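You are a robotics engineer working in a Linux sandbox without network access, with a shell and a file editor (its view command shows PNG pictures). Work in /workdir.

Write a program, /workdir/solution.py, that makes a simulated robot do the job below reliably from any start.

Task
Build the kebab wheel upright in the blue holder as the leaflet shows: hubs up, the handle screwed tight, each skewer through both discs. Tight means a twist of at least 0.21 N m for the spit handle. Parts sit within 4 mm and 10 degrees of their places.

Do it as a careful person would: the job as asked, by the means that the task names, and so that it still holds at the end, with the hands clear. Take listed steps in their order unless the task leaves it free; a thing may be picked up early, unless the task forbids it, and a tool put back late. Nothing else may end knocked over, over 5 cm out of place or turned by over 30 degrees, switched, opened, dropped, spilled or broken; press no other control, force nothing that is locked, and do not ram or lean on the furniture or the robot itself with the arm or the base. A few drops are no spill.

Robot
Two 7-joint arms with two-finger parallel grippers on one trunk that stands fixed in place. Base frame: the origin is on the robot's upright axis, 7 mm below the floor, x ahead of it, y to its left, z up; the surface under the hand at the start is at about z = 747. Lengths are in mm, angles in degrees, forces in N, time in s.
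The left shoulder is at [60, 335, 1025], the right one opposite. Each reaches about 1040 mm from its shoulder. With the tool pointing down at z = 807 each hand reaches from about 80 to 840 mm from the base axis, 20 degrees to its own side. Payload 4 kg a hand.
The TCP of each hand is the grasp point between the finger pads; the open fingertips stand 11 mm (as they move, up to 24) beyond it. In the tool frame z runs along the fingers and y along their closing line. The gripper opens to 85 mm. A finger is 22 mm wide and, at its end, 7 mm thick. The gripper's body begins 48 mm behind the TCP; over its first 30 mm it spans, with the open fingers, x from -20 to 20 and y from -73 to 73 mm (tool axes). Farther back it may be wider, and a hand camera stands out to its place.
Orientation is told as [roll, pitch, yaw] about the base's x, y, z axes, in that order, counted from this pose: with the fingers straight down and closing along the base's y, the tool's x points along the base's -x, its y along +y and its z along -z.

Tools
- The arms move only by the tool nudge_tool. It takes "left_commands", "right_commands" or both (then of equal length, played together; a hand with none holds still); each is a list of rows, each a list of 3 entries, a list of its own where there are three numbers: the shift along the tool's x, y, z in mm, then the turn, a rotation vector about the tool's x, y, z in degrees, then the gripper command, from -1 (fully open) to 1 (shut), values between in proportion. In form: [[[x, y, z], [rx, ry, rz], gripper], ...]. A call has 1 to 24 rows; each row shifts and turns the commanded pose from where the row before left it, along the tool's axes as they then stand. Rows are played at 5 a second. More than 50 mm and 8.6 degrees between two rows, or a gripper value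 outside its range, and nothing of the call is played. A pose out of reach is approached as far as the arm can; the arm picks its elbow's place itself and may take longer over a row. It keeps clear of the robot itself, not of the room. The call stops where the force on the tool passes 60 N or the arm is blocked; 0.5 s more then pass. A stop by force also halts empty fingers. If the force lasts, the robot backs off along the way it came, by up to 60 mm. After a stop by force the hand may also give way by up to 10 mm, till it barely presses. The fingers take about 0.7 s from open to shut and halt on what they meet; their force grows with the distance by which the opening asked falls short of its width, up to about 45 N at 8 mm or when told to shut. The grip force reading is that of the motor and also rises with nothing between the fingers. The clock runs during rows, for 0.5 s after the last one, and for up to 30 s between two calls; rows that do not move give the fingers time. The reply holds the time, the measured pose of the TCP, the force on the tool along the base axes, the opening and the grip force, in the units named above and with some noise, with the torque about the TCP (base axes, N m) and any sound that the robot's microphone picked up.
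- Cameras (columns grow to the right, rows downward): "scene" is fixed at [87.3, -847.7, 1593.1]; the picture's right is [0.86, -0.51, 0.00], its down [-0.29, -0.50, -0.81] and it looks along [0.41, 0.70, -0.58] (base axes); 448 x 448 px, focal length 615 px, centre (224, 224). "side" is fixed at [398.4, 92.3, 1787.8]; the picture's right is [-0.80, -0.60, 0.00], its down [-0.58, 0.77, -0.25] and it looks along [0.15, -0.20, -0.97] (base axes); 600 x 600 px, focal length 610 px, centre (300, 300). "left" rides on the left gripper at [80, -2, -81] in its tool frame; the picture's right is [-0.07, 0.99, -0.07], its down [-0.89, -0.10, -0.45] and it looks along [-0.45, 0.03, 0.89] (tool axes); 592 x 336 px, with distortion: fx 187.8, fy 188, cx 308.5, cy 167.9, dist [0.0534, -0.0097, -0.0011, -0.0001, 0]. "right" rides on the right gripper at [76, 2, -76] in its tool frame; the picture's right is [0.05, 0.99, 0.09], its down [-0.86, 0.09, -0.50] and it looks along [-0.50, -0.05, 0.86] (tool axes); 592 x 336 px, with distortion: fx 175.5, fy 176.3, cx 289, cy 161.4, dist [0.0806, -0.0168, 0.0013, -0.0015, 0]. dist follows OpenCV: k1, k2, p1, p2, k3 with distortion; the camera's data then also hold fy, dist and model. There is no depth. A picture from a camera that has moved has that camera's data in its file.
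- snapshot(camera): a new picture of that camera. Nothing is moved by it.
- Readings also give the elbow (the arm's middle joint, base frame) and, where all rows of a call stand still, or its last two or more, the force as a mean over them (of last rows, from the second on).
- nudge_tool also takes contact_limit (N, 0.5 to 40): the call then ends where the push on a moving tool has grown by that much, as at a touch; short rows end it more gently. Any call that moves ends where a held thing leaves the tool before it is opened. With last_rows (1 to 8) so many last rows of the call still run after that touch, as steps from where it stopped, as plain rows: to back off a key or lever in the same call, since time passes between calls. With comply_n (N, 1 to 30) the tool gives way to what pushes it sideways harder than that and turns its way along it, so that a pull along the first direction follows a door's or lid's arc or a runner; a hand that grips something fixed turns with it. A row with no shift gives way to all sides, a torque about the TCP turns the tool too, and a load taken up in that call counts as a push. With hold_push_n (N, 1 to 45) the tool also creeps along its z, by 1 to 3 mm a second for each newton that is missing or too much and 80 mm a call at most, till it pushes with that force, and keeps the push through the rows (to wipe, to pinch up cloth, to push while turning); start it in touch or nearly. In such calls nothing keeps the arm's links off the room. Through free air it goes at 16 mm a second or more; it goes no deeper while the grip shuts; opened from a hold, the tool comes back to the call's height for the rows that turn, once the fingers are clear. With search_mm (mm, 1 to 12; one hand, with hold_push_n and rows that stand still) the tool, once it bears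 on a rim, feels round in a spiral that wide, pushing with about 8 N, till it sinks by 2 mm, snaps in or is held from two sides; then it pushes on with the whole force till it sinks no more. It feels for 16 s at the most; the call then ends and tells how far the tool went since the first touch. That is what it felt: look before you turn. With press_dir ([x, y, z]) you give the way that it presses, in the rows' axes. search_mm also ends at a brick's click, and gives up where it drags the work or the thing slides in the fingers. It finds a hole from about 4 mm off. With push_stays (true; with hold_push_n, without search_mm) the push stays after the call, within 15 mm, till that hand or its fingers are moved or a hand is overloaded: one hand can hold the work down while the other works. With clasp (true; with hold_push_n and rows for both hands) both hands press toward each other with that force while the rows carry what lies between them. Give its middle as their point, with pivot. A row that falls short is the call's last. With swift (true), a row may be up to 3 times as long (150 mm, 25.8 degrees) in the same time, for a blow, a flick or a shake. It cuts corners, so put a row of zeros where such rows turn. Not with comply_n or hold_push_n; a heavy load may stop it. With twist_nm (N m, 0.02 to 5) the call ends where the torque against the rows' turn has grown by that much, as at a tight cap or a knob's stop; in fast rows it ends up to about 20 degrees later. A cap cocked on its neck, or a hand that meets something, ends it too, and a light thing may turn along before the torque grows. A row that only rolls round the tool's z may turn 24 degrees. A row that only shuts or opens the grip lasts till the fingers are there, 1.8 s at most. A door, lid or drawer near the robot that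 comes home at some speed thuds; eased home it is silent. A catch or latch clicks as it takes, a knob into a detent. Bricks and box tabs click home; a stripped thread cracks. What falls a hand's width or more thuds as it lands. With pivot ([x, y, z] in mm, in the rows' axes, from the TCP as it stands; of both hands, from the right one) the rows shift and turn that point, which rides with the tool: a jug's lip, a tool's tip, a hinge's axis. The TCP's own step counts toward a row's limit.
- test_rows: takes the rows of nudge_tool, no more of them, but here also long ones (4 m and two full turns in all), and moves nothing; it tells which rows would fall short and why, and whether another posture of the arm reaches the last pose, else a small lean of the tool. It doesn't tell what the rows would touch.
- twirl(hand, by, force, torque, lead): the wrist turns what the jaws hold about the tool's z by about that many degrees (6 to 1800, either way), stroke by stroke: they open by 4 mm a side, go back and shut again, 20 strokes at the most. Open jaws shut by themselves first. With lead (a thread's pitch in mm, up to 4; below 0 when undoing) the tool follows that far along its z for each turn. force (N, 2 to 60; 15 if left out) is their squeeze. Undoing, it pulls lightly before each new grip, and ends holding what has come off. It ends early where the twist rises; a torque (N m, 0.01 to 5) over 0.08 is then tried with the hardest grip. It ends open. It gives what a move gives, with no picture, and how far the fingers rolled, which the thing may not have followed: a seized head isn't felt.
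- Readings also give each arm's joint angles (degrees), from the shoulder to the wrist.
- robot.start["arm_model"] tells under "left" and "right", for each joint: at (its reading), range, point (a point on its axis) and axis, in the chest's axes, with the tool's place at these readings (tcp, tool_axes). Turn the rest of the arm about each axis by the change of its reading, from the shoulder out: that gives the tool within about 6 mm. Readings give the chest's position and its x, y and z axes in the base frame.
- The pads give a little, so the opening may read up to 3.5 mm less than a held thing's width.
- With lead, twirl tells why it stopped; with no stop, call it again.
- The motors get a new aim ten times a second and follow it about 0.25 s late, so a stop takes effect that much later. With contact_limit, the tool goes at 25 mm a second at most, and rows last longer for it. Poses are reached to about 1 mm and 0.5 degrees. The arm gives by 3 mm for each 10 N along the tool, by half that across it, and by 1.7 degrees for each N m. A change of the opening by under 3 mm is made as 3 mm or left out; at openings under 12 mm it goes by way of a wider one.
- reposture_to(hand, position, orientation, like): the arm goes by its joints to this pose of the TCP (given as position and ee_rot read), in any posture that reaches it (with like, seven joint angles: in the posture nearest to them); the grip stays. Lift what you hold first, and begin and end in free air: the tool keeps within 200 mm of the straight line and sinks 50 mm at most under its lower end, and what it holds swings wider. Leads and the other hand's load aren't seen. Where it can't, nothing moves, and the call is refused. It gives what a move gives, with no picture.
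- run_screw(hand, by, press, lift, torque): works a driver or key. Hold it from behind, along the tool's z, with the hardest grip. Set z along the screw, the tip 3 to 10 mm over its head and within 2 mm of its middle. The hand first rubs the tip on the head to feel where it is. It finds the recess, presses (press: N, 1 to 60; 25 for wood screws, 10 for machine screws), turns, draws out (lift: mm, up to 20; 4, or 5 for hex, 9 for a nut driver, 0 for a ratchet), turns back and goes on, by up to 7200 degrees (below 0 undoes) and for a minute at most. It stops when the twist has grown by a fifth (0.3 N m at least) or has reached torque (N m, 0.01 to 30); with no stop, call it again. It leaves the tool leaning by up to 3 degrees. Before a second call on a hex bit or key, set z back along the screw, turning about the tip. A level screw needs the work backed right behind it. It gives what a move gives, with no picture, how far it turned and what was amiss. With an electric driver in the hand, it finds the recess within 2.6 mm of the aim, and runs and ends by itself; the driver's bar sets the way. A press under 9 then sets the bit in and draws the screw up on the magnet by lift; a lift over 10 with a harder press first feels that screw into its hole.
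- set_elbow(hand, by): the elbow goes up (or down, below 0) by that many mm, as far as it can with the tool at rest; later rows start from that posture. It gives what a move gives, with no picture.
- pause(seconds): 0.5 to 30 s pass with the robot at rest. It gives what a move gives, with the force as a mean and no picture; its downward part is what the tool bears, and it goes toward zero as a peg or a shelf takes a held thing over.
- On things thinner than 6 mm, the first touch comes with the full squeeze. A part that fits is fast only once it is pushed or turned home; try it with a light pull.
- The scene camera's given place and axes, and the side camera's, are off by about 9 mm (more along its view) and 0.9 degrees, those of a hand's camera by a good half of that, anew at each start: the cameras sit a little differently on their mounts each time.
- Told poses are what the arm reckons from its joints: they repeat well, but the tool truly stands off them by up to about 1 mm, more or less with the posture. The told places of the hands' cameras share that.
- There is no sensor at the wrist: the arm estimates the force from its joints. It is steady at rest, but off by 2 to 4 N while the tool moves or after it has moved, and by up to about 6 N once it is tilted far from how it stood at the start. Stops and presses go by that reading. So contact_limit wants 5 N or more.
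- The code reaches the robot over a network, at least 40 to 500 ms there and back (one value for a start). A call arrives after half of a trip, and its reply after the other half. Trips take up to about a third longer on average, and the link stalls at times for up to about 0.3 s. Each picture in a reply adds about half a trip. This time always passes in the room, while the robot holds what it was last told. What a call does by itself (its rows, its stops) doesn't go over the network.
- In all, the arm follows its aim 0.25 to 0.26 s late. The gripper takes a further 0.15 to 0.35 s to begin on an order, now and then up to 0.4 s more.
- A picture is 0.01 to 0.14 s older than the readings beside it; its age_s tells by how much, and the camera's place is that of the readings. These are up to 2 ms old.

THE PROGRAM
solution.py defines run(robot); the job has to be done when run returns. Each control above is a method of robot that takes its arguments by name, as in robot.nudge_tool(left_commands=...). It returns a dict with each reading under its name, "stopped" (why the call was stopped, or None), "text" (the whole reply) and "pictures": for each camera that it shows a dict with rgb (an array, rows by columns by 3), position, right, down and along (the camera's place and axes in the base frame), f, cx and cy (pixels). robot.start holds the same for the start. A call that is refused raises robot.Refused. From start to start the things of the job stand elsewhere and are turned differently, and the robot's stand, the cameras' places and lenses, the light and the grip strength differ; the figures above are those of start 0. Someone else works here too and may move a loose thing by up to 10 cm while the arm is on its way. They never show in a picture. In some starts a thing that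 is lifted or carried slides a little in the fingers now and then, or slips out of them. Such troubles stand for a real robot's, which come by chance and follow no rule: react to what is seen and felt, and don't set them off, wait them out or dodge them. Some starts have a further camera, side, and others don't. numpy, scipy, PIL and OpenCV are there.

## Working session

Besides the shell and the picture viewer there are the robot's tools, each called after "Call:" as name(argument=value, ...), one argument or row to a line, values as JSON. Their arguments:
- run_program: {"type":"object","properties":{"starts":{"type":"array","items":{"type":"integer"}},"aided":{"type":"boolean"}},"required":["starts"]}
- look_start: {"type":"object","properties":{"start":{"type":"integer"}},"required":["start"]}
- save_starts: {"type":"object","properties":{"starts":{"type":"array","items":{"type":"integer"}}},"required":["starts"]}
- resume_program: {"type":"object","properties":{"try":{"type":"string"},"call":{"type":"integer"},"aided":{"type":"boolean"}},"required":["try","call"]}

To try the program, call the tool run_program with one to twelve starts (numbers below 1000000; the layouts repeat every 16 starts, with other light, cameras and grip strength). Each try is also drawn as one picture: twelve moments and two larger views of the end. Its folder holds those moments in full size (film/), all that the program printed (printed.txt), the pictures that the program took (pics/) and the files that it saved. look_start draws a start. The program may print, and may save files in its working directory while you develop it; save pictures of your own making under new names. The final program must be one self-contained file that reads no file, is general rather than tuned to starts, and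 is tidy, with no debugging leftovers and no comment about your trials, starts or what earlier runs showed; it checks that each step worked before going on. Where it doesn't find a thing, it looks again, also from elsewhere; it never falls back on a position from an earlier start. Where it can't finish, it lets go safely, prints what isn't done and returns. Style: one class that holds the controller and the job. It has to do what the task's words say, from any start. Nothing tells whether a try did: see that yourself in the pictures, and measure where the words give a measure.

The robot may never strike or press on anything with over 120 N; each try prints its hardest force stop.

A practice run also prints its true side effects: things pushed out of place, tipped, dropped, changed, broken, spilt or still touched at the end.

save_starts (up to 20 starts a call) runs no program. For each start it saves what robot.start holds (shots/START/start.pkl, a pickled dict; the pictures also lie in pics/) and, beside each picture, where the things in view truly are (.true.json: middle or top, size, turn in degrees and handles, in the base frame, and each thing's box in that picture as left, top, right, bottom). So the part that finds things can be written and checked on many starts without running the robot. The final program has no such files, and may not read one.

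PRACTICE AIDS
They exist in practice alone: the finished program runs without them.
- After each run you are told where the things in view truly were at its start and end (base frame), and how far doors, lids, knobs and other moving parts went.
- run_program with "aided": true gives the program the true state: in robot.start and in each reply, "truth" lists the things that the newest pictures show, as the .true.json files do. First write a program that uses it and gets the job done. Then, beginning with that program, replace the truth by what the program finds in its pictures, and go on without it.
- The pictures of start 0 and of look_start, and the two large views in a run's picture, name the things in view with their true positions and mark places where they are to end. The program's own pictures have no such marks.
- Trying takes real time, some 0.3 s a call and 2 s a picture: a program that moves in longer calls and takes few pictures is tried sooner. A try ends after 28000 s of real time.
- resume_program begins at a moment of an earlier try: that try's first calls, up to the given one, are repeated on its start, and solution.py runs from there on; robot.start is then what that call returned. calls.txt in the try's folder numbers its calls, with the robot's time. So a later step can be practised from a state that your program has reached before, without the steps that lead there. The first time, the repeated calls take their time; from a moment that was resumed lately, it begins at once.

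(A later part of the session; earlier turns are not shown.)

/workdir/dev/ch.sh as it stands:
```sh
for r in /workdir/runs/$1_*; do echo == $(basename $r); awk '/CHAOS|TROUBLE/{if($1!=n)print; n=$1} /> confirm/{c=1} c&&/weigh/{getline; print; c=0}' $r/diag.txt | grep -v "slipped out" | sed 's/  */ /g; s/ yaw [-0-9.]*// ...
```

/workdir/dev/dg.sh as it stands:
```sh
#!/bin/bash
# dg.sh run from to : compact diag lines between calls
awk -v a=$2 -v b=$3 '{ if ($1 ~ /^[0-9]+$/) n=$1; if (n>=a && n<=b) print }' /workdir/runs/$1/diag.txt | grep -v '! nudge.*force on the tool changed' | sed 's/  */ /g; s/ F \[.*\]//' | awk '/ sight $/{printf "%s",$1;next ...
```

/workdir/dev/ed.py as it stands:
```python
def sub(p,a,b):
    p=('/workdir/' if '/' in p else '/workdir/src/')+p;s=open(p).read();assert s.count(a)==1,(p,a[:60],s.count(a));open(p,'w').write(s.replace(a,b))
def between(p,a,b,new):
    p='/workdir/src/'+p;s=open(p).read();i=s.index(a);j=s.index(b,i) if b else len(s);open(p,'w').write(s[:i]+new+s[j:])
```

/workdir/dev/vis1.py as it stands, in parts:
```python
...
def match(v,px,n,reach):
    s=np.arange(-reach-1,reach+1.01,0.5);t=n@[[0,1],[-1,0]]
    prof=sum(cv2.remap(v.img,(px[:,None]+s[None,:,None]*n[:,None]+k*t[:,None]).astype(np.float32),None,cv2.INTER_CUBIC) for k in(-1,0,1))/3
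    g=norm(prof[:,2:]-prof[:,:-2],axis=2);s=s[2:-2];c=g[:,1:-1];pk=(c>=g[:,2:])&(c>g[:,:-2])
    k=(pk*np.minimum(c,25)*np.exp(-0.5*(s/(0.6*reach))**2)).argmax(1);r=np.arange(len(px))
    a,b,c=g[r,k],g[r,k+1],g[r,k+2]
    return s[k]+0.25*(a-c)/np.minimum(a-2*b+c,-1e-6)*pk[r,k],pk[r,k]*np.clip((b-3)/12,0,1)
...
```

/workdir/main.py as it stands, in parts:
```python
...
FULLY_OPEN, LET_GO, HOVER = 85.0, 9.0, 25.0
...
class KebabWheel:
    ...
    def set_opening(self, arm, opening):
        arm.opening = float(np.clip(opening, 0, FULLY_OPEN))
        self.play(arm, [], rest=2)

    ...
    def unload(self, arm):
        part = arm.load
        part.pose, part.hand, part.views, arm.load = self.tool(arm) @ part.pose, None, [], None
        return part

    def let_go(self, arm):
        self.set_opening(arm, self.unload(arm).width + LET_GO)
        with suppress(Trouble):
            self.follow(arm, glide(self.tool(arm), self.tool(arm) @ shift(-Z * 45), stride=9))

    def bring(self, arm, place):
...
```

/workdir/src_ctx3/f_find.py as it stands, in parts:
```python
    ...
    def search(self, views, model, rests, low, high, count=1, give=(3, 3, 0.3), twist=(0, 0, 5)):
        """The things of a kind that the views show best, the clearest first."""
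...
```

View /workdir/view/a.png

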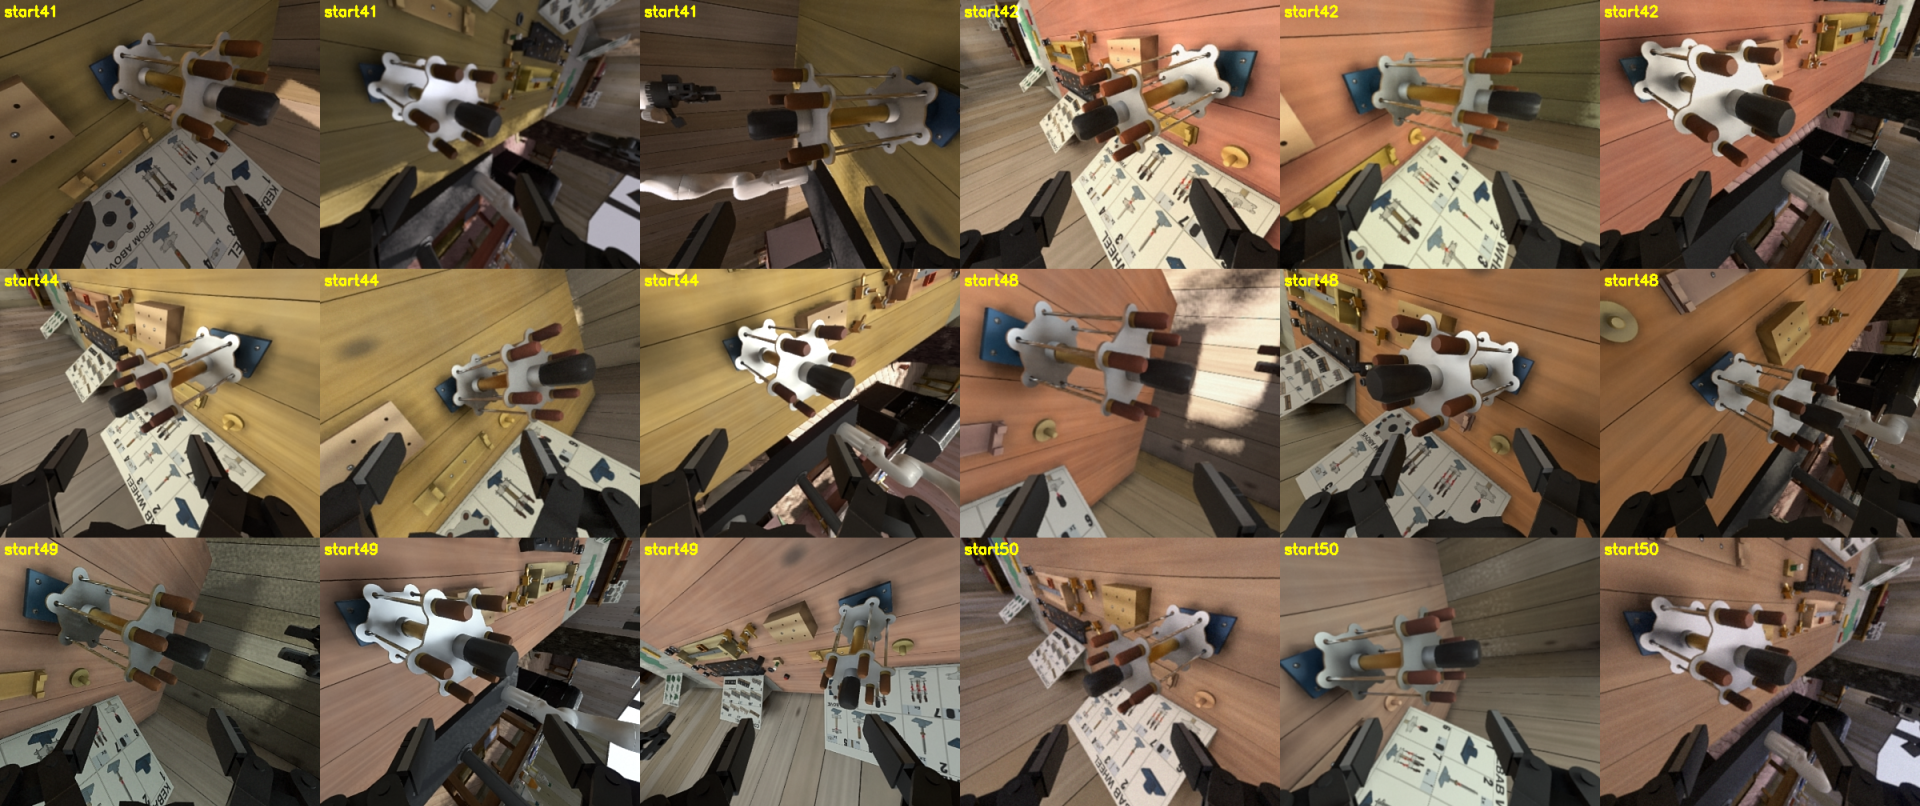

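```bash
cd /workdir; . ./env.sh; cat > /tmp/e.py <<'E'
exec(open('/workdir/dev/ed.py').read())
sub('g_hand.py','''        self.set_opening(arm, self.unload(arm).width + LET_GO)
        with suppress(Trouble):
''','''        with suppress(Trouble):
            self.set_opening(arm, self.unload(arm).width + LET_GO)
''')
E
python3 /tmp/e.py; ./build.sh dev/h_full.py; awk 'length>120' main.py; python3 - <<'E'
import ast,re,collections
src=open('/workdir/main.py').read();t=ast.parse(src)
names=set()
for n in ast.walk(t):
    if isinstance(n,(ast.FunctionDef,ast.ClassDef)): names.add(n.name)
for n in t.body:
    if isinstance(n,ast.Assign):
        for m in ast.walk(n.targets[0]):
            if isinstance(m,ast.Name): names.add(m.id)
    if isinstance(n,(ast.Import,ast.ImportFrom)): names|={a.asname or a.name for a in n.names}
used=collections.Counter([n.id for n in ast.walk(t) if isinstance(n,ast.Name) and isinstance(n.ctx,ast.Load)]+[n.attr for n in ast.walk(t) if isinstance(n,ast.Attribute) and isinstance(n.ctx,ast.Load)])
print('unused',[n for n in names if not used[n]])
fields={k.arg for n in ast.walk(t) if isinstance(n,ast.Call) and getattr(n.func,'id','') in('Record','kind') for k in n.keywords}
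print('fields',[f for f in fields if f and not re.search(r'\.'+f+r'\b',src)])
for f in ast.walk(t):
    if isinstance(f,ast.FunctionDef):
        st={n.id for n in ast.walk(f) if isinstance(n,ast.Name) and isinstance(n.ctx,ast.Store)}|{a.arg for a in f.args.args}
        ld={n.id for n in ast.walk(f) if isinstance(n,ast.Name) and isinstance(n.ctx,ast.Load)}
        u=st-ld-{'_','self'}
        if u: print(f.name,u)
E
```

```text
unused ['__init__', 'run']
fields ['body', 'step']
glide {'x', 'y'}
```

Call:
run_program(
  starts=[45,46,47,51,52,54],
)

```text
start 45: the program ran to its end; ended at 1544 s after 522 calls; force stops 0; side effects: none; picture: runs/036_start45/film.png
truly, at the start (base frame, mm): spit rod middle [770.0, -70.0, 774.0], turned 5.0 degrees; skewer disc middle [504.0, 160.0, 759.0], turned 180.0 degrees; skewer disc middle [736.0, 361.0, 759.0], turned -27.0 degrees; spacer sleeve middle [761.0, 100.0, 807.0], turned -85.0 degrees; kebab skewer middle [594.0, -128.0, 840.0], turned -85.0 degrees; kebab skewer middle [644.0, -124.0, 840.0], turned -85.0 degrees; kebab skewer middle [599.0, -173.0, 840.0], turned -85.0 degrees; kebab skewer middle [648.0, -169.0, 840.0], turned -85.0 degrees; kebab skewer middle [603.0, -220.0, 840.0], turned -85.0 degrees; kebab skewer middle [652.0, -216.0, 840.0], turned -85.0 degrees; spit handle middle [508.0, 44.0, 763.0], turned 16.0 degrees; gas valve middle [551.0, -384.0, 781.0], turned -97.0 degrees
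truly, at the end (base frame, mm): spit rod middle [621.0, 24.0, 865.0], turned 33.0 degrees; skewer disc middle [622.0, 24.0, 827.0], turned -147.0 degrees; skewer disc middle [621.0, 24.0, 946.0], turned -148.0 degrees; spacer sleeve middle [622.0, 23.0, 886.0], turned -99.0 degrees; kebab skewer middle [661.0, 47.0, 888.0], turned -104.0 degrees; kebab skewer middle [619.0, 71.0, 888.0], turned -120.0 degrees; kebab skewer middle [583.0, -1.0, 888.0], turned -1.0 degrees; kebab skewer middle [581.0, 45.0, 888.0], turned -150.0 degrees; kebab skewer middle [663.0, 3.0, 888.0], turned -59.0 degrees; kebab skewer middle [622.0, -23.0, 888.0], turned -120.0 degrees; spit handle middle [621.0, 24.0, 978.0], turned 75.0 degrees; gas valve middle [551.0, -384.0, 781.0], turned -97.0 degrees; gas valve middle [644.0, -449.0, 781.0], turned -69.0 degrees; gas valve middle [730.0, -361.0, 781.0], turned -99.0 degrees; gas valve middle [721.0, -463.0, 781.0], turned -85.0 degrees; igniter cell middle [797.0, -343.0, 778.0], turned -85.0 degrees
The wheel is built; its handle took 0.32 N m.
real s 1653 cpu 198 MB 448

start 46: the program ran to its end; ended at 1265 s after 524 calls; force stops 0; side effects: none; picture: runs/036_start46/film.png
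truly, at the start (base frame, mm): spit rod middle [747.0, -74.0, 764.0], turned -6.0 degrees; skewer disc middle [595.0, 251.0, 750.0], turned -165.0 degrees; skewer disc middle [752.0, 207.0, 750.0], turned 109.0 degrees; spacer sleeve middle [770.0, 95.0, 798.0], turned -96.0 degrees; kebab skewer middle [564.0, -98.0, 831.0], turned -96.0 degrees; kebab skewer middle [614.0, -103.0, 831.0], turned -96.0 degrees; kebab skewer middle [560.0, -143.0, 831.0], turned -96.0 degrees; kebab skewer middle [610.0, -148.0, 831.0], turned -96.0 degrees; kebab skewer middle [555.0, -190.0, 831.0], turned -96.0 degrees; kebab skewer middle [605.0, -195.0, 831.0], turned -96.0 degrees; spit handle middle [526.0, 117.0, 754.0], turned -25.0 degrees; gas valve middle [530.0, -326.0, 772.0], turned -100.0 degrees; gas valve middle [623.0, -335.0, 772.0], turned -145.0 degrees
truly, at the end (base frame, mm): spit rod middle [619.0, 46.0, 856.0], turned 24.0 degrees; skewer disc middle [619.0, 46.0, 818.0], turned -157.0 degrees; skewer disc middle [619.0, 46.0, 936.0], turned 83.0 degrees; spacer sleeve middle [619.0, 45.0, 877.0], turned -120.0 degrees; kebab skewer middle [661.0, 64.0, 879.0], turned -118.0 degrees; kebab skewer middle [625.0, 90.0, 879.0], turned -105.0 degrees; kebab skewer middle [583.0, 73.0, 879.0], turned -59.0 degrees; kebab skewer middle [576.0, 28.0, 879.0], turned -31.0 degrees; kebab skewer middle [657.0, 18.0, 879.0], turned -74.0 degrees; kebab skewer middle [613.0, -1.0, 879.0], turned -134.0 degrees; spit handle middle [619.0, 46.0, 968.0], turned 64.0 degrees; gas valve middle [530.0, -326.0, 772.0], turned -100.0 degrees; gas valve middle [562.0, -393.0, 772.0], turned -66.0 degrees; gas valve middle [606.0, -433.0, 772.0], turned -65.0 degrees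; gas valve middle [623.0, -335.0, 772.0], turned -145.0 degrees; igniter module middle [708.0, -434.0, 777.0], turned -115.0 degrees
The wheel is built; its handle took 0.45 N m.
real s 1475 cpu 221 MB 509

start 47: the program ran to its end; ended at 1409 s after 582 calls; force stops 0; side effects: none; picture: runs/036_start47/film.png
truly, at the start (base frame, mm): spit rod middle [747.0, -138.0, 757.0], turned -6.0 degrees; skewer disc middle [455.0, 19.0, 742.0], turned 159.0 degrees; skewer disc middle [812.0, 294.0, 742.0], turned -161.0 degrees; spacer sleeve middle [770.0, 31.0, 790.0], turned -96.0 degrees; kebab skewer middle [565.0, -163.0, 823.0], turned -96.0 degrees; kebab skewer middle [614.0, -168.0, 823.0], turned -96.0 degrees; kebab skewer middle [561.0, -208.0, 823.0], turned -96.0 degrees; kebab skewer middle [610.0, -213.0, 823.0], turned -96.0 degrees; kebab skewer middle [556.0, -255.0, 823.0], turned -96.0 degrees; kebab skewer middle [606.0, -260.0, 823.0], turned -96.0 degrees; spit handle middle [724.0, 144.0, 746.0], turned -102.0 degrees; gas valve middle [568.0, -368.0, 764.0], turned -76.0 degrees; gas valve middle [604.0, -433.0, 764.0], turned -85.0 degrees; gas valve middle [481.0, -488.0, 764.0], turned -102.0 degrees; gas valve middle [594.0, -521.0, 764.0], turned -133.0 degrees; igniter module middle [693.0, -451.0, 769.0], turned -49.0 degrees
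truly, at the end (base frame, mm): spit rod middle [619.0, -19.0, 848.0], turned 23.0 degrees; skewer disc middle [619.0, -19.0, 810.0], turned -157.0 degrees; skewer disc middle [619.0, -19.0, 929.0], turned 142.0 degrees; spacer sleeve middle [619.0, -18.0, 869.0], turned -104.0 degrees; kebab skewer middle [662.0, -3.0, 871.0], turned -119.0 degrees; kebab skewer middle [626.0, 26.0, 871.0], turned -105.0 degrees; kebab skewer middle [655.0, -48.0, 871.0], turned 45.0 degrees; kebab skewer middle [577.0, -36.0, 871.0], turned -114.0 degrees; kebab skewer middle [614.0, -65.0, 871.0], turned 14.0 degrees; kebab skewer middle [584.0, 9.0, 871.0], turned -166.0 degrees; spit handle middle [619.0, -19.0, 961.0], turned 72.0 degrees; gas valve middle [568.0, -368.0, 764.0], turned -76.0 degrees; gas valve middle [481.0, -488.0, 764.0], turned -102.0 degrees; gas valve middle [604.0, -433.0, 764.0], turned -85.0 degrees; gas valve middle [594.0, -521.0, 764.0], turned -133.0 degrees; igniter module middle [693.0, -451.0, 769.0], turned -49.0 degrees
Setback: the skewer disc slipped out of the fingers
Setback: stopped in row 2 (left hand): the held thing left the tool; the commanded pose is now the measured one
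The wheel is built; its handle took 0.28 N m.
real s 1671 cpu 252 MB 452

start 51: the program ran to its end; ended at 1401 s after 546 calls; force stops 0; side effects: none; picture: runs/036_start51/film.png
truly, at the start (base frame, mm): spit rod middle [706.0, -78.0, 771.0], turned 0.0 degrees; skewer disc middle [337.0, 136.0, 756.0], turned 156.0 degrees; skewer disc middle [698.0, 233.0, 756.0], turned -97.0 degrees; spacer sleeve middle [711.0, 93.0, 805.0], turned -90.0 degrees; kebab skewer middle [527.0, -121.0, 838.0], turned -90.0 degrees; kebab skewer middle [577.0, -121.0, 838.0], turned -90.0 degrees; kebab skewer middle [527.0, -166.0, 838.0], turned -90.0 degrees; kebab skewer middle [577.0, -166.0, 838.0], turned -90.0 degrees; kebab skewer middle [528.0, -213.0, 838.0], turned -90.0 degrees; kebab skewer middle [578.0, -213.0, 838.0], turned -90.0 degrees; spit handle middle [647.0, -280.0, 761.0], turned 75.0 degrees; gas valve middle [462.0, -356.0, 779.0], turned -125.0 degrees; gas valve middle [490.0, -477.0, 779.0], turned -45.0 degrees; gas valve middle [641.0, -359.0, 779.0], turned -115.0 degrees; gas valve middle [599.0, -450.0, 779.0], turned -92.0 degrees; igniter cell middle [711.0, -352.0, 776.0], turned -90.0 degrees
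truly, at the end (base frame, mm): spit rod middle [566.0, 28.0, 863.0], turned 150.0 degrees; skewer disc middle [566.0, 28.0, 943.0], turned 150.0 degrees; skewer disc middle [566.0, 28.0, 824.0], turned -150.0 degrees; spacer sleeve middle [567.0, 28.0, 884.0], turned -74.0 degrees; kebab skewer middle [606.0, 50.0, 886.0], turned -118.0 degrees; kebab skewer middle [566.0, 75.0, 886.0], turned -135.0 degrees; kebab skewer middle [525.0, 51.0, 886.0], turned -60.0 degrees; kebab skewer middle [567.0, -19.0, 886.0], turned -1.0 degrees; kebab skewer middle [606.0, 5.0, 886.0], turned -66.0 degrees; kebab skewer middle [527.0, 5.0, 886.0], turned -120.0 degrees; spit handle middle [566.0, 28.0, 975.0], turned 66.0 degrees; gas valve middle [462.0, -356.0, 779.0], turned -125.0 degrees; gas valve middle [490.0, -477.0, 779.0], turned -45.0 degrees; gas valve middle [599.0, -450.0, 779.0], turned -92.0 degrees; gas valve middle [641.0, -359.0, 779.0], turned -115.0 degrees; igniter module middle [686.0, -432.0, 784.0], turned -66.0 degrees
Setback: the skewer disc slipped out of the fingers
The wheel is built; its handle took 0.43 N m.
real s 1612 cpu 262 MB 458

start 52: the program ran to its end; ended at 1462 s after 536 calls; force stops 0; side effects: none; picture: runs/036_start52/film.png
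truly, at the start (base frame, mm): spit rod middle [695.0, -135.0, 756.0], turned -1.0 degrees; skewer disc middle [382.0, 43.0, 741.0], turned -160.0 degrees; skewer disc middle [604.0, 189.0, 741.0], turned 32.0 degrees; spacer sleeve middle [704.0, 36.0, 789.0], turned -91.0 degrees; kebab skewer middle [515.0, -174.0, 823.0], turned -91.0 degrees; kebab skewer middle [565.0, -175.0, 823.0], turned -91.0 degrees; kebab skewer middle [515.0, -219.0, 822.0], turned -91.0 degrees; kebab skewer middle [565.0, -220.0, 822.0], turned -91.0 degrees; kebab skewer middle [514.0, -266.0, 822.0], turned -91.0 degrees; kebab skewer middle [564.0, -267.0, 822.0], turned -91.0 degrees; spit handle middle [557.0, 69.0, 745.0], turned -71.0 degrees; gas valve middle [466.0, -442.0, 763.0], turned -104.0 degrees; gas valve middle [580.0, -400.0, 763.0], turned -93.0 degrees; gas valve middle [493.0, -522.0, 763.0], turned -92.0 degrees; gas valve middle [620.0, -518.0, 763.0], turned -140.0 degrees; igniter cell middle [694.0, -409.0, 761.0], turned -91.0 degrees
truly, at the end (base frame, mm): spit rod middle [558.0, -26.0, 847.0], turned 147.0 degrees; skewer disc middle [558.0, -26.0, 809.0], turned -153.0 degrees; skewer disc middle [558.0, -26.0, 928.0], turned 87.0 degrees; spacer sleeve middle [558.0, -26.0, 868.0], turned -82.0 degrees; kebab skewer middle [600.0, -5.0, 870.0], turned -125.0 degrees; kebab skewer middle [561.0, 20.0, 870.0], turned -90.0 degrees; kebab skewer middle [596.0, -51.0, 870.0], turned 45.0 degrees; kebab skewer middle [518.0, -46.0, 870.0], turned 15.0 degrees; kebab skewer middle [556.0, -73.0, 870.0], turned -15.0 degrees; kebab skewer middle [518.0, -1.0, 870.0], turned -150.0 degrees; spit handle middle [558.0, -26.0, 960.0], turned 64.0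 degrees; gas valve middle [466.0, -442.0, 763.0], turned -104.0 degrees; gas valve middle [580.0, -400.0, 763.0], turned -93.0 degrees; gas valve middle [493.0, -522.0, 763.0], turned -92.0 degrees; gas valve middle [620.0, -518.0, 763.0], turned -140.0 degrees; igniter cell middle [694.0, -409.0, 761.0], turned -91.0 degrees
Setback: the skewer disc is no longer where it was
The wheel is built; its handle took 0.42 N m.
real s 1626 cpu 252 MB 452

start 54: the program ran to its end; ended at 1331 s after 530 calls; force stops 0; side effects: none; picture: runs/036_start54/film.png
truly, at the start (base frame, mm): spit rod middle [692.0, -202.0, 763.0], turned -4.0 degrees; skewer disc middle [436.0, -131.0, 749.0], turned 75.0 degrees; skewer disc middle [503.0, 129.0, 749.0], turned -138.0 degrees; spacer sleeve middle [709.0, -32.0, 797.0], turned -94.0 degrees; kebab skewer middle [510.0, -232.0, 830.0], turned -94.0 degrees; kebab skewer middle [560.0, -236.0, 830.0], turned -94.0 degrees; kebab skewer middle [508.0, -277.0, 830.0], turned -94.0 degrees; kebab skewer middle [557.0, -281.0, 830.0], turned -94.0 degrees; kebab skewer middle [504.0, -324.0, 830.0], turned -94.0 degrees; kebab skewer middle [554.0, -328.0, 830.0], turned -94.0 degrees; spit handle middle [602.0, -161.0, 753.0], turned -99.0 degrees; gas valve middle [457.0, -472.0, 771.0], turned -113.0 degrees; gas valve middle [582.0, -459.0, 771.0], turned -85.0 degrees; gas valve middle [543.0, -541.0, 771.0], turned -100.0 degrees; igniter cell middle [678.0, -475.0, 768.0], turned -94.0 degrees; gas valve middle [589.0, -589.0, 771.0], turned -93.0 degrees
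truly, at the end (base frame, mm): spit rod middle [560.0, -86.0, 855.0], turned 145.0 degrees; skewer disc middle [559.0, -86.0, 817.0], turned 85.0 degrees; skewer disc middle [559.0, -86.0, 935.0], turned -95.0 degrees; spacer sleeve middle [560.0, -86.0, 876.0], turned -84.0 degrees; kebab skewer middle [602.0, -67.0, 878.0], turned -103.0 degrees; kebab skewer middle [518.0, -104.0, 878.0], turned -90.0 degrees; kebab skewer middle [555.0, -131.0, 878.0], turned -13.0 degrees; kebab skewer middle [596.0, -114.0, 878.0], turned -91.0 degrees; kebab skewer middle [564.0, -40.0, 878.0], turned -178.0 degrees; kebab skewer middle [522.0, -59.0, 878.0], turned -163.0 degrees; spit handle middle [559.0, -86.0, 967.0], turned 63.0 degrees; gas valve middle [457.0, -472.0, 771.0], turned -113.0 degrees; gas valve middle [582.0, -459.0, 771.0], turned -85.0 degrees; gas valve middle [543.0, -541.0, 771.0], turned -100.0 degrees; igniter cell middle [678.0, -475.0, 768.0], turned -94.0 degrees; gas valve middle [589.0, -589.0, 771.0], turned -93.0 degrees
The wheel is built; its handle took 0.31 N m.
real s 1496 cpu 212 MB 500
```

```bash
cd /workdir; n=$(grep "left the tool" runs/036_start47/diag.txt | tail -1 | awk '{print $1}'); dev/dg.sh 036_start47 $((n-22)) $((n+25)) 150 | sed 's/ yaw [-0-9.]*//'; cat > dev/margins.py <<'E'
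import sys,glob,re,collections
for d in sorted(sum((glob.glob(f'/workdir/runs/{a}_*') for a in sys.argv[1:]),[])):
    L=open(d+'/diag.txt').read().split('\n');cur=None;out=[];meas=[];chk=[];fmax=0
    for i,l in enumerate(L):
        w=l.split()
        if '> install' in l: cur=w[-1]
        if '> insert' in l: out.append([cur[:2],0,0])
        if len(w)>2 and w[2]=='lower': out[-1][1]+=1
        if len(w)>2 and w[2]=='sight' and '*' in L[i+1]: out[-1][2]+=1
        if len(w)>2 and w[2]=='measure': meas.append((float(w[3]),w[4][:2]))
        if len(w)>2 and w[2]=='sight' and '*' not in L[i+1]:
            k=i+1
            while k+1<len(L) and re.match(r'\s{10,}[-0-9.]+ [a-z]',L[k+1]): k+=1
            if 'grip_handle' not in L[k+1]: chk.append((float(L[k].split()[0]),L[k].split()[1][:2]))
    print(d.split('/')[-1][2:].replace('_start',':'),' '.join(f'{a}{b}/{c}' for a,b,c in out if b>1 or c>4),'| meas',*min(meas),'| check',*min(chk))
E
python3 dev/margins.py 033 035 036
```

```text
49 0.43 rod* [ -0.6 0.6 159. ] tilt 0.1 
 0.63 holder [-0. 0. 23.] tilt 0.0
 53 158 lower 0.4 right [-12. 2. 113.] az 175 tilt 50 cam 174 w 14.8
57 0.68 holder [-0. -0. 23.] tilt 0.0 
 0.52 rod [ -0.3 0.2 115.7] tilt 0.1
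 61 176 > install skewer disc
 64 185 approach 4.89 left [-130. 67. 72.] az 39 tilt 40 cam 39 w 38.0 phi 40
 65 185 measure 0.61 disc [-164.9 38.6 9.5] tilt 0.0
 69 193 TROUBLE in take the skewer disc slipped out of the fingers
 69 193 TROUBLE in install the skewer disc slipped out of the fingers
 70 194 ! nudge_tool ['stopped in row 2 (left hand): the held thing left the tool']
 73 202 > refind skewer disc
 93 244 weigh 
 0.63 disc [-165.3 30.3 10.3] tilt 0.3 
 0.06 disc [2.7 0.4 9.9] tilt 0.0 
 0.03 disc [ 4.1 -0.2 68.2] tilt 2.5
 93 244 > confirm skewer disc
 94 278 watch left [-164. 80. 111.] az -160 tilt 22 cam -158 w 85.0Traceback (most recent call last):
  File "/workdir/dev/margins.py", line 10, in <module>
    if len(w)>2 and w[2]=='measure': meas.append((float(w[3]),w[4][:2]))
                                                        ~^^^
IndexError: list index out of range
```

```bash
cd /workdir; sed -i "s/len(w)>2 and w\[2\]=='measure'/len(w)>4 and w[2]=='measure'/" dev/margins.py; python3 dev/margins.py 033 035 036
```

```text
3:36 ha2/4 | meas 0.33 ha | check 0.44 roTraceback (most recent call last):
  File "/workdir/dev/margins.py", line 7, in <module>
    if '> insert' in l: out.append([cur[:2],0,0])
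                                    ~~~^^^^
TypeError: 'NoneType' object is not subscriptable
```

```bash
cd /workdir; sed -i "s/if '> install' in l:/if '> install' in l or '> shift_aside' in l:/" dev/margins.py; python3 dev/margins.py 033 035 036
```

```text
3:36 ha2/4 | meas 0.33 ha | check 0.44 ro
3:37  | meas 0.34 ha | check 0.4 ha
3:38  | meas 0.4 ha | check 0.4 ha
3:39  | meas 0.06 di | check 0.36 ha
3:40  | meas 0.37 ha | check 0.39 di
3:43  | meas 0.38 ha | check 0.48 ro
5:41  | meas 0.25 ha | check 0.23 ha
5:42 ro4/7 | meas 0.42 ha | check 0.48 di
5:44 ha2/4 | meas 0.03 di | check 0.48 ha
5:48  | meas 0.37 ha | check 0.44 ha
5:49  | meas 0.49 ha | check 0.5 ha
5:50  | meas 0.4 ha | check 0.4 di
6:45  | meas 0.38 di | check 0.49 di
6:46 sk2/4 | meas 0.41 ha | check 0.43 di
6:47  | meas 0.32 ha | check 0.52 ro
6:51  | meas 0.49 di | check 0.5 di
6:52  | meas 0.04 di | check 0.44 sl
6:54  | meas 0.37 ha | check 0.25 ha
```

```bash
cd /workdir; grep -B3 -E "^ +0\.2[0-9] handle|measure 0\.2" runs/035_start41/diag.txt runs/036_start54/diag.txt -h | grep -v disc | sed 's/  */ /g; s/ F \[.*//' | cut -c1-110 | head -50; sed -n '/^def draw/,/^def [a-z]*zz/p' dev/off.py | head -30
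```

```text
 23 53 measure
 23 53 > find_bore
 24 87 watch right [ 119. -133. 120.] az 102 tilt 32 cam 73 w 85.0
 25 87 measure 0.25 handle [ 68.7 -121.8 13.5] tilt 90.0 yaw -0.5
--
 40 124 sight 
 0.33 handle* [-198.2 -5.3 39.2] tilt 90.2 yaw 5.4
 43 128 sight 
 0.24 handle* [-197.1 -4.6 21.6] tilt 89.5 yaw 5.2
 47 135 ! nudge_tool ['stopped in row 5 (right hand): the force on the tool changed by as much as was asked']
 47 135 lower 0.01 right [-198. -5. 33.] az 135 tilt 1 cam 45 w 28.1
 51 139 sight 
 0.23 handle [-200. -4. 13.8] tilt 89.9 yaw 5.2
--
 45 153 sight 
 0.39 handle* [-39.1 386.2 38.7] tilt 88.2 yaw 3.8
 49 157 sight 
 0.27 handle* [-40.7 385.4 20. ] tilt 89.3 yaw 3.6
 51 160 ! nudge_tool ['stopped in row 5 (left hand): the force on the tool changed by as much as was asked']
 51 160 lower -0.4 left [-40. 387. 31.] az -90 tilt 32 cam 90 w 27.5
 55 164 sight 
 0.25 handle [-37.9 386.6 13.6] tilt 89.9 yaw 4.0
def draw(v,items,things=(),sc=3,size=(150,130),gam=0.8,at=None,dots=True):
    pts=np.vstack([contour(v,t.kind,placed(v,t),400,blockers_of(v,t,things))[1] for t in items]+[np.zeros((0,2))])
    c=(pts.min(0)+pts.max(0))/2 if len(pts) else np.array([296,168])
    if at is not None: c=project(v,at)
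    if size is None: size=(592,336);c=np.array(size)/2
    o=c-np.array(size)/2
    im=cv2.warpAffine(v.rgb[...,::-1],np.array([[sc,0,-o[0]*sc],[0,sc,-o[1]*sc]]),(int(size[0]*sc),int(size[1]*sc)),flags=cv2.INTER_CUBIC)
    im=(255*(im/255.)**gam).astype(np.uint8)
    for p in (pts-o)*sc if dots else []: cv2.circle(im,(round(p[0]),round(p[1])),0,(0,255,0),-1)
    cv2.putText(im,f'{getattr(v,"n","")}{v.hand[0]}',(3,12),0,0.4,(0,255,255))
    return im
def sheet(ims,cols,f='/workdir/view/a.png'):
    ims=list(ims)
    while len(ims)%cols: ims.append(ims[0]*0)
    cv2.imwrite(f,np.vstack([np.hstack(ims[k:k+cols]) for k in range(0,len(ims),cols)]))
```

```bash
cd /workdir && ls && wc -l src/*.py && cat build.sh && cat src/a_geom.py src/b_things.py
```

```text
__pycache__
build.sh
dev
env.sh
main.py
p
pics
runs
shots
solution.py
src
src_ctx3
src_ctx4
src_ctx5
src_ctx6
start0
view
  134 src/a_geom.py
  126 src/b_things.py
  258 src/c_arm.py
  411 src/d_vision.py
  223 src/e_ctrl.py
  217 src/f_find.py
  262 src/g_hand.py
  202 src/h_job.py
    4 src/z_run.py
 1837 total
#!/bin/bash
cd /workdir; cat src/*.py > main.py; cp main.py solution.py
if [ -n "$1" ]; then cat dev/rec.py "$@" >> solution.py; fi
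python3 -m py_compile solution.py
"""Builds the kebab wheel in the blue holder with two arms and their hand cameras.

Things are found and measured by fitting their known outlines to the edges in
the pictures. Lengths are in mm, angles in degrees, poses are 4 x 4 matrices.
"""
import itertools
from contextlib import suppress
from functools import lru_cache, partial

import cv2
import numpy as np
from numpy.linalg import inv, norm
from scipy.spatial import ConvexHull
from scipy.spatial.transform import Rotation

X, Y, Z = np.eye(3)


class Record:
    """A bundle of named values."""

    def __init__(self, **values):
        vars(self).update(values)


# ---------------------------------------------------------------- geometry

def unit(v):
    return v / np.maximum(norm(v, axis=-1, keepdims=True), 1e-9)


def heading(v):
    return np.degrees(np.arctan2(v[1], v[0]))


def toward(azimuth, elevation=0.0):
    a, e = np.radians([azimuth, elevation])
    return np.array([np.cos(a) * np.cos(e), np.sin(a) * np.cos(e), np.sin(e)])


def wrap(angle, period=360.0):
    return (angle + period / 2) % period - period / 2


def angle_between(a, b):
    return np.degrees(np.arccos(np.clip(unit(a) @ unit(b), -1, 1)))


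def shift(v):
    pose = np.eye(4)
    pose[:3, 3] = v
    return pose


def turn(rotvec, about=(0, 0, 0)):
    pose = np.eye(4)
    pose[:3, :3] = cv2.Rodrigues(np.radians(np.asarray(rotvec, float)))[0]
    pose[:3, 3] = about - pose[:3, :3] @ about
    return pose


def turn_of(pose):
    return Rotation.from_matrix(pose[..., :3, :3]).as_rotvec(degrees=True)


def frame(origin, z, x):
    """The pose at origin with the given z axis and its x axis as near to x as can be."""
    pose = shift(origin)
    z = unit(np.asarray(z, float))
    y = unit(np.cross(z, x))
    pose[:3, :3] = np.column_stack([np.cross(y, z), y, z])
    return pose


def moved(pose, points):
    return np.asarray(points) @ pose[:3, :3].T + pose[:3, 3]


def leaning(azimuth, tilt, roll=0.0):
    """A tool whose wrist leans toward azimuth; without roll its camera is on that side."""
    return turn(Z * azimuth) @ turn(Y * tilt) @ turn(Z * roll) @ turn(X * 180)


def ring(radius, z, sides=32, at=(0, 0), phase=0.0):
    a = np.radians(phase + np.arange(sides) * 360 / sides)
    return np.column_stack([at[0] + radius * np.cos(a), at[1] + radius * np.sin(a), np.full(sides, z)])


def lathe(*profile, **how):
    """The corners of a convex body of rotation or prism, from (radius, z) pairs."""
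    return np.vstack([ring(radius, z, **how) for radius, z in profile])


def grid(*axes):
    return np.stack(np.meshgrid(*axes, indexing="ij"), -1).reshape(-1, len(axes)).astype(float)


def solid(corners):
    centre = (corners.min(0) + corners.max(0)) / 2
    return Record(planes=np.unique(ConvexHull(corners).equations.round(5), axis=0), corners=corners,
                  centre=centre, radius=norm(corners - centre, axis=1).max())


def outside(body, points):
    """How far points lie outside a convex solid, at least."""
    return (points @ body.planes[:, :3].T + body.planes[:, 3]).max(-1)


def shape(bodies, holes=(), step=1.5):
    """Convex solids and points along their edges; holes are (rim corners, face normal)."""
    def along(a, b, first, second, sharp, index):
        count = max(1, round(norm(b - a) / step))
        return [[*(a + (b - a) * (i + 0.5) / count), *unit(b - a), *first, *second, sharp, index]
                for i in range(count)]

    solids, rows = [solid(corners) for corners in bodies], []
    for index, corners in enumerate(bodies):
        hull = ConvexHull(corners)
        for face, k in itertools.product(range(hull.nsimplex), range(3)):
            first, second = hull.equations[[face, hull.neighbors[face, k]], :3]
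            if face < hull.neighbors[face, k] and first @ second < 0.9999:
                ends = corners[np.delete(hull.simplices[face], k)]
                rows += along(*ends, first, second, first @ second < 0.6, index)
    rows = np.array(rows)
    aside = 0.3 * unit(rows[:, 6:9] - rows[:, 9:12])
    free = [(rows[:, 13] == index) | (outside(body, rows[:, :3] + sign * aside) > 0)
            for index, body in enumerate(solids) for sign in (1, -1)]
    rows = rows[np.all(free, 0)].tolist()
    for corners, normal in holes:
        for a, b in zip(corners, np.roll(corners, 1, 0)):
            rows += along(a, b, normal, normal, True, -1)
    rows = np.array(rows)
    return Record(solids=solids, points=rows[:, :3], tangents=rows[:, 3:6], first=rows[:, 6:9],
                  second=rows[:, 9:12], sharp=rows[:, 12] > 0, body=rows[:, 13].astype(int))


# ---------------------------------------------------------------- the things

HOLE_CIRCLE = [46 * toward(60 * i) for i in range(6)]
SOCKET_MOUTH, SOCKET_FLOOR = 46.0, 10.0
COLLAR_TOP, HUB_TOP, SLEEVE_TOP, PLATE = 58.0, 77.0, 177.0, 2.5
SKEWER_SHAFT = 135.0
PITCH, THREAD = 1.25, 8.0
SEATED = 4.0


def kind(name, bodies, holes=(), step=1.5, period=0, **facts):
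    """A sort of thing. Its z axis runs from its foot to its top; it repeats every period degrees."""
    outline = shape(bodies, holes, step)
    points = outline.points[np.unique(outline.points // 4, axis=0, return_index=True)[1]]
    return Record(name=name, period=period, length=max(corners[:, 2].max() for corners in bodies),
                  balls=np.column_stack([points, np.zeros(len(points))]), **vars(outline), **facts)


def middle(thing):
    return moved(thing.pose, Z * thing.kind.length / 2)


def upright(pose):
    return pose[2, 2] > 0.9


def end_over_end(thing):
    return thing.pose @ turn(X * 180, Z * thing.kind.length / 2)


def laid_flat(model, pose, floor):
    """The nearest pose in which a thing of this kind rests on the floor."""
    rise = min((rest[2, 2] for rest in model.attitudes), key=lambda rise: abs(rise - pose[2, 2]))
    heart = model.spots.mean(0)
    flat = frame(moved(pose, heart), toward(heading(pose[:, 2]), np.degrees(np.arcsin(rise))), pose[:3, 0]) \
        @ shift(-heart)
    return shift(Z * (floor - moved(flat, model.points)[:, 2].min())) @ flat


def squared(part, floor):
    """The part's pose, kept out of the floor. Of the poses that look alike, the one that suits a grasp from above."""
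    pose = end_over_end(part) if part.kind is SLEEVE and part.pose[2, 2] < -0.1 else part.pose
    if not part.kind.period and not upright(pose):
        pose = frame(pose[:3, 3], pose[:3, 2], Z)
    return shift(Z * max(floor - moved(pose, part.kind.points)[:, 2].min(), 0)) @ pose


def turned(pose, end, step):
    return [turn(Z * yaw) @ pose for yaw in np.arange(0, end, step)]


def lying(height, middle, slope=0.0):
    return frame(Z * height, toward(0, slope), Y) @ shift(-Z * middle)


HOLDER = kind(
    "holder", [grid([-50, 50], [-32, 32], [0, 9]), lathe((20, 9), (20, SOCKET_MOUTH))],
    [(ring(7.5, SOCKET_MOUTH, 6), Z), (ring(20.1, 9), Z)], period=180,
    colour="blue", spots=grid([-40, 40], [-15, 15], [9]), rests=turned(np.eye(4), 180, 10))
ROD = kind(
    "spit rod", [lathe((4.6, 0), (7, 2.5), (7, 190.5), (4.4, 194.5), sides=6),
                 lathe((12.8, 49), (12.8, COLLAR_TOP)), lathe((3.8, 194.5), (3.8, 209), (1.8, 212), sides=16)],
    period=60, colour="steel", spots=grid([0], [0], [20, 80, 100, 120, 140, 160, 180]), width=14, slack=10,
    rests=turned(lying(24.5, 106), 360, 4), attitudes=[lying(10.4, 106, -2.9)])
DISC = kind(
    "skewer disc", [lathe((43.1, 0), (43.1, PLATE), sides=48), lathe((12, PLATE), (12, 19))]
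    + [lathe((11.5, 0), (11.5, PLATE), sides=24, at=at) for at in HOLE_CIRCLE],
    [(ring(7.5, 19, 6), Z), (ring(7.5, 0, 6), -Z)]
    + [(ring(3.45, z, 14, at), face) for at in HOLE_CIRCLE for z, face in ((PLATE, Z), (0, -Z))],
    period=60, colour="steel", spots=ring(30, PLATE, 8), width=24, slack=14, rests=turned(np.eye(4), 60, 7.5),
    attitudes=[np.eye(4)])
TOPPLING_DISC = turn(-X * 70) @ shift(-Y * 51.3)
SLEEVE = kind(
    "spacer sleeve", [lathe((10.4, 0), (10.4, 100))], [(ring(7.8, 100), Z), (ring(7.8, 0), -Z)],
    colour="brass", spots=grid([0], [0], range(10, 91, 20)), width=21, slack=16, rests=[shift(Z * 8)],
    attitudes=[np.eye(4), lying(10.4, 50)])
HANDLE = kind(
    "spit handle", [lathe((12.8, 0), (14.7, 4), (14.7, 40.5), (11.6, 45), sides=8, phase=22.5)], period=45,
    colour="black", spots=grid([-6, 6], [0], [8, 22, 36]), width=27, slack=11,
    rests=turned(lying(13.7, 22.5), 180, 15), attitudes=[np.eye(4), lying(13.7, 22.5)])
SKEWER = kind(
    "kebab skewer", [lathe((6.4, SKEWER_SHAFT), (6.4, 167), (4.6, 170), sides=24),
                     lathe((0.5, 0), (2, 7), (2, SKEWER_SHAFT), sides=12)],
    colour="maroon", spots=grid([0], [0], [146, 154, 162]), width=13, slack=12, rests=[shift(Z * 6)],
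    attitudes=[lying(10, 85, 2.5)])
BLOCK = kind("skewer block", [grid([-65, 65], [-43, 43], [0, 50.5])], step=3, period=180, colour=None)
SLOTS = grid([-46, 0, 46], [-25, 25], [6])
RACK = kind(
    "block of skewers", [BLOCK.solids[0].corners] + [slot + SKEWER.solids[0].corners for slot in SLOTS], step=3,
    colour="maroon", spots=SLOTS + Z * 154, rests=turned(np.eye(4), 180, 6))
CRADLE = kind(
    "rod rest", [grid([-97, 97], [-21.6, 21.6], [0, 6])]
    + [grid([x - 5.8, x + 5.8], [side * 11.6, side * 21.6], [6, 24]) for x in (-85.4, 62.4) for side in (1, -1)],
    step=2, period=360, colour=None)
PEG = kind("sleeve peg", [lathe((21.7, 0), (21.7, 8)), lathe((6, 8), (6, 50))], colour=None)
CLUTTER = kind("other thing", [lathe((33, 0), (33, 50), (20, 75), sides=12)], step=6, colour="odd")
LEAFLET = kind(
    "leaflet", [np.vstack([grid([0, 190], [-210, 210], [0]), grid([134], [-210, 210], [265])])], step=6,
    period=360, colour="steel", spots=moved(turn(Y * 26.8), grid([0], range(-190, 191, 76), [10, 60, 150])),
    rests=turned(turn(Z * -20), 41, 2))


def atop(base, height, travel):
    """A place in the wheel, on the axis of another thing; the part slides so far down to it."""
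    return Record(base=base, hole=None, height=height, travel=travel, targets=[base])


def anywhere(pose, travel=0):
    """A place that is no part of the wheel."""
    return Record(base=Record(pose=pose), hole=None, height=0, travel=travel, targets=[])


def seat_of(place):
    """The pose of a part in its place. A skewer's runs through a hole in each of its two targets."""
    if place.hole is None:
        return place.base.pose @ shift(Z * place.height)
    top = moved(place.base.pose, HOLE_CIRCLE[place.hole] + Z * PLATE)
    below = min(moved(place.targets[0].pose, HOLE_CIRCLE), key=lambda hole: norm(hole - top))
    return frame(top, top - below, X) @ shift(-Z * SKEWER_SHAFT)


def sits(part, place, tolerance=SEATED):
    seated = Record(kind=part.kind, pose=seat_of(place))
    return norm(middle(part) - middle(seated)) < tolerance and angle_between(part.pose[:3, 2], seated.pose[:3, 2]) < 5
```

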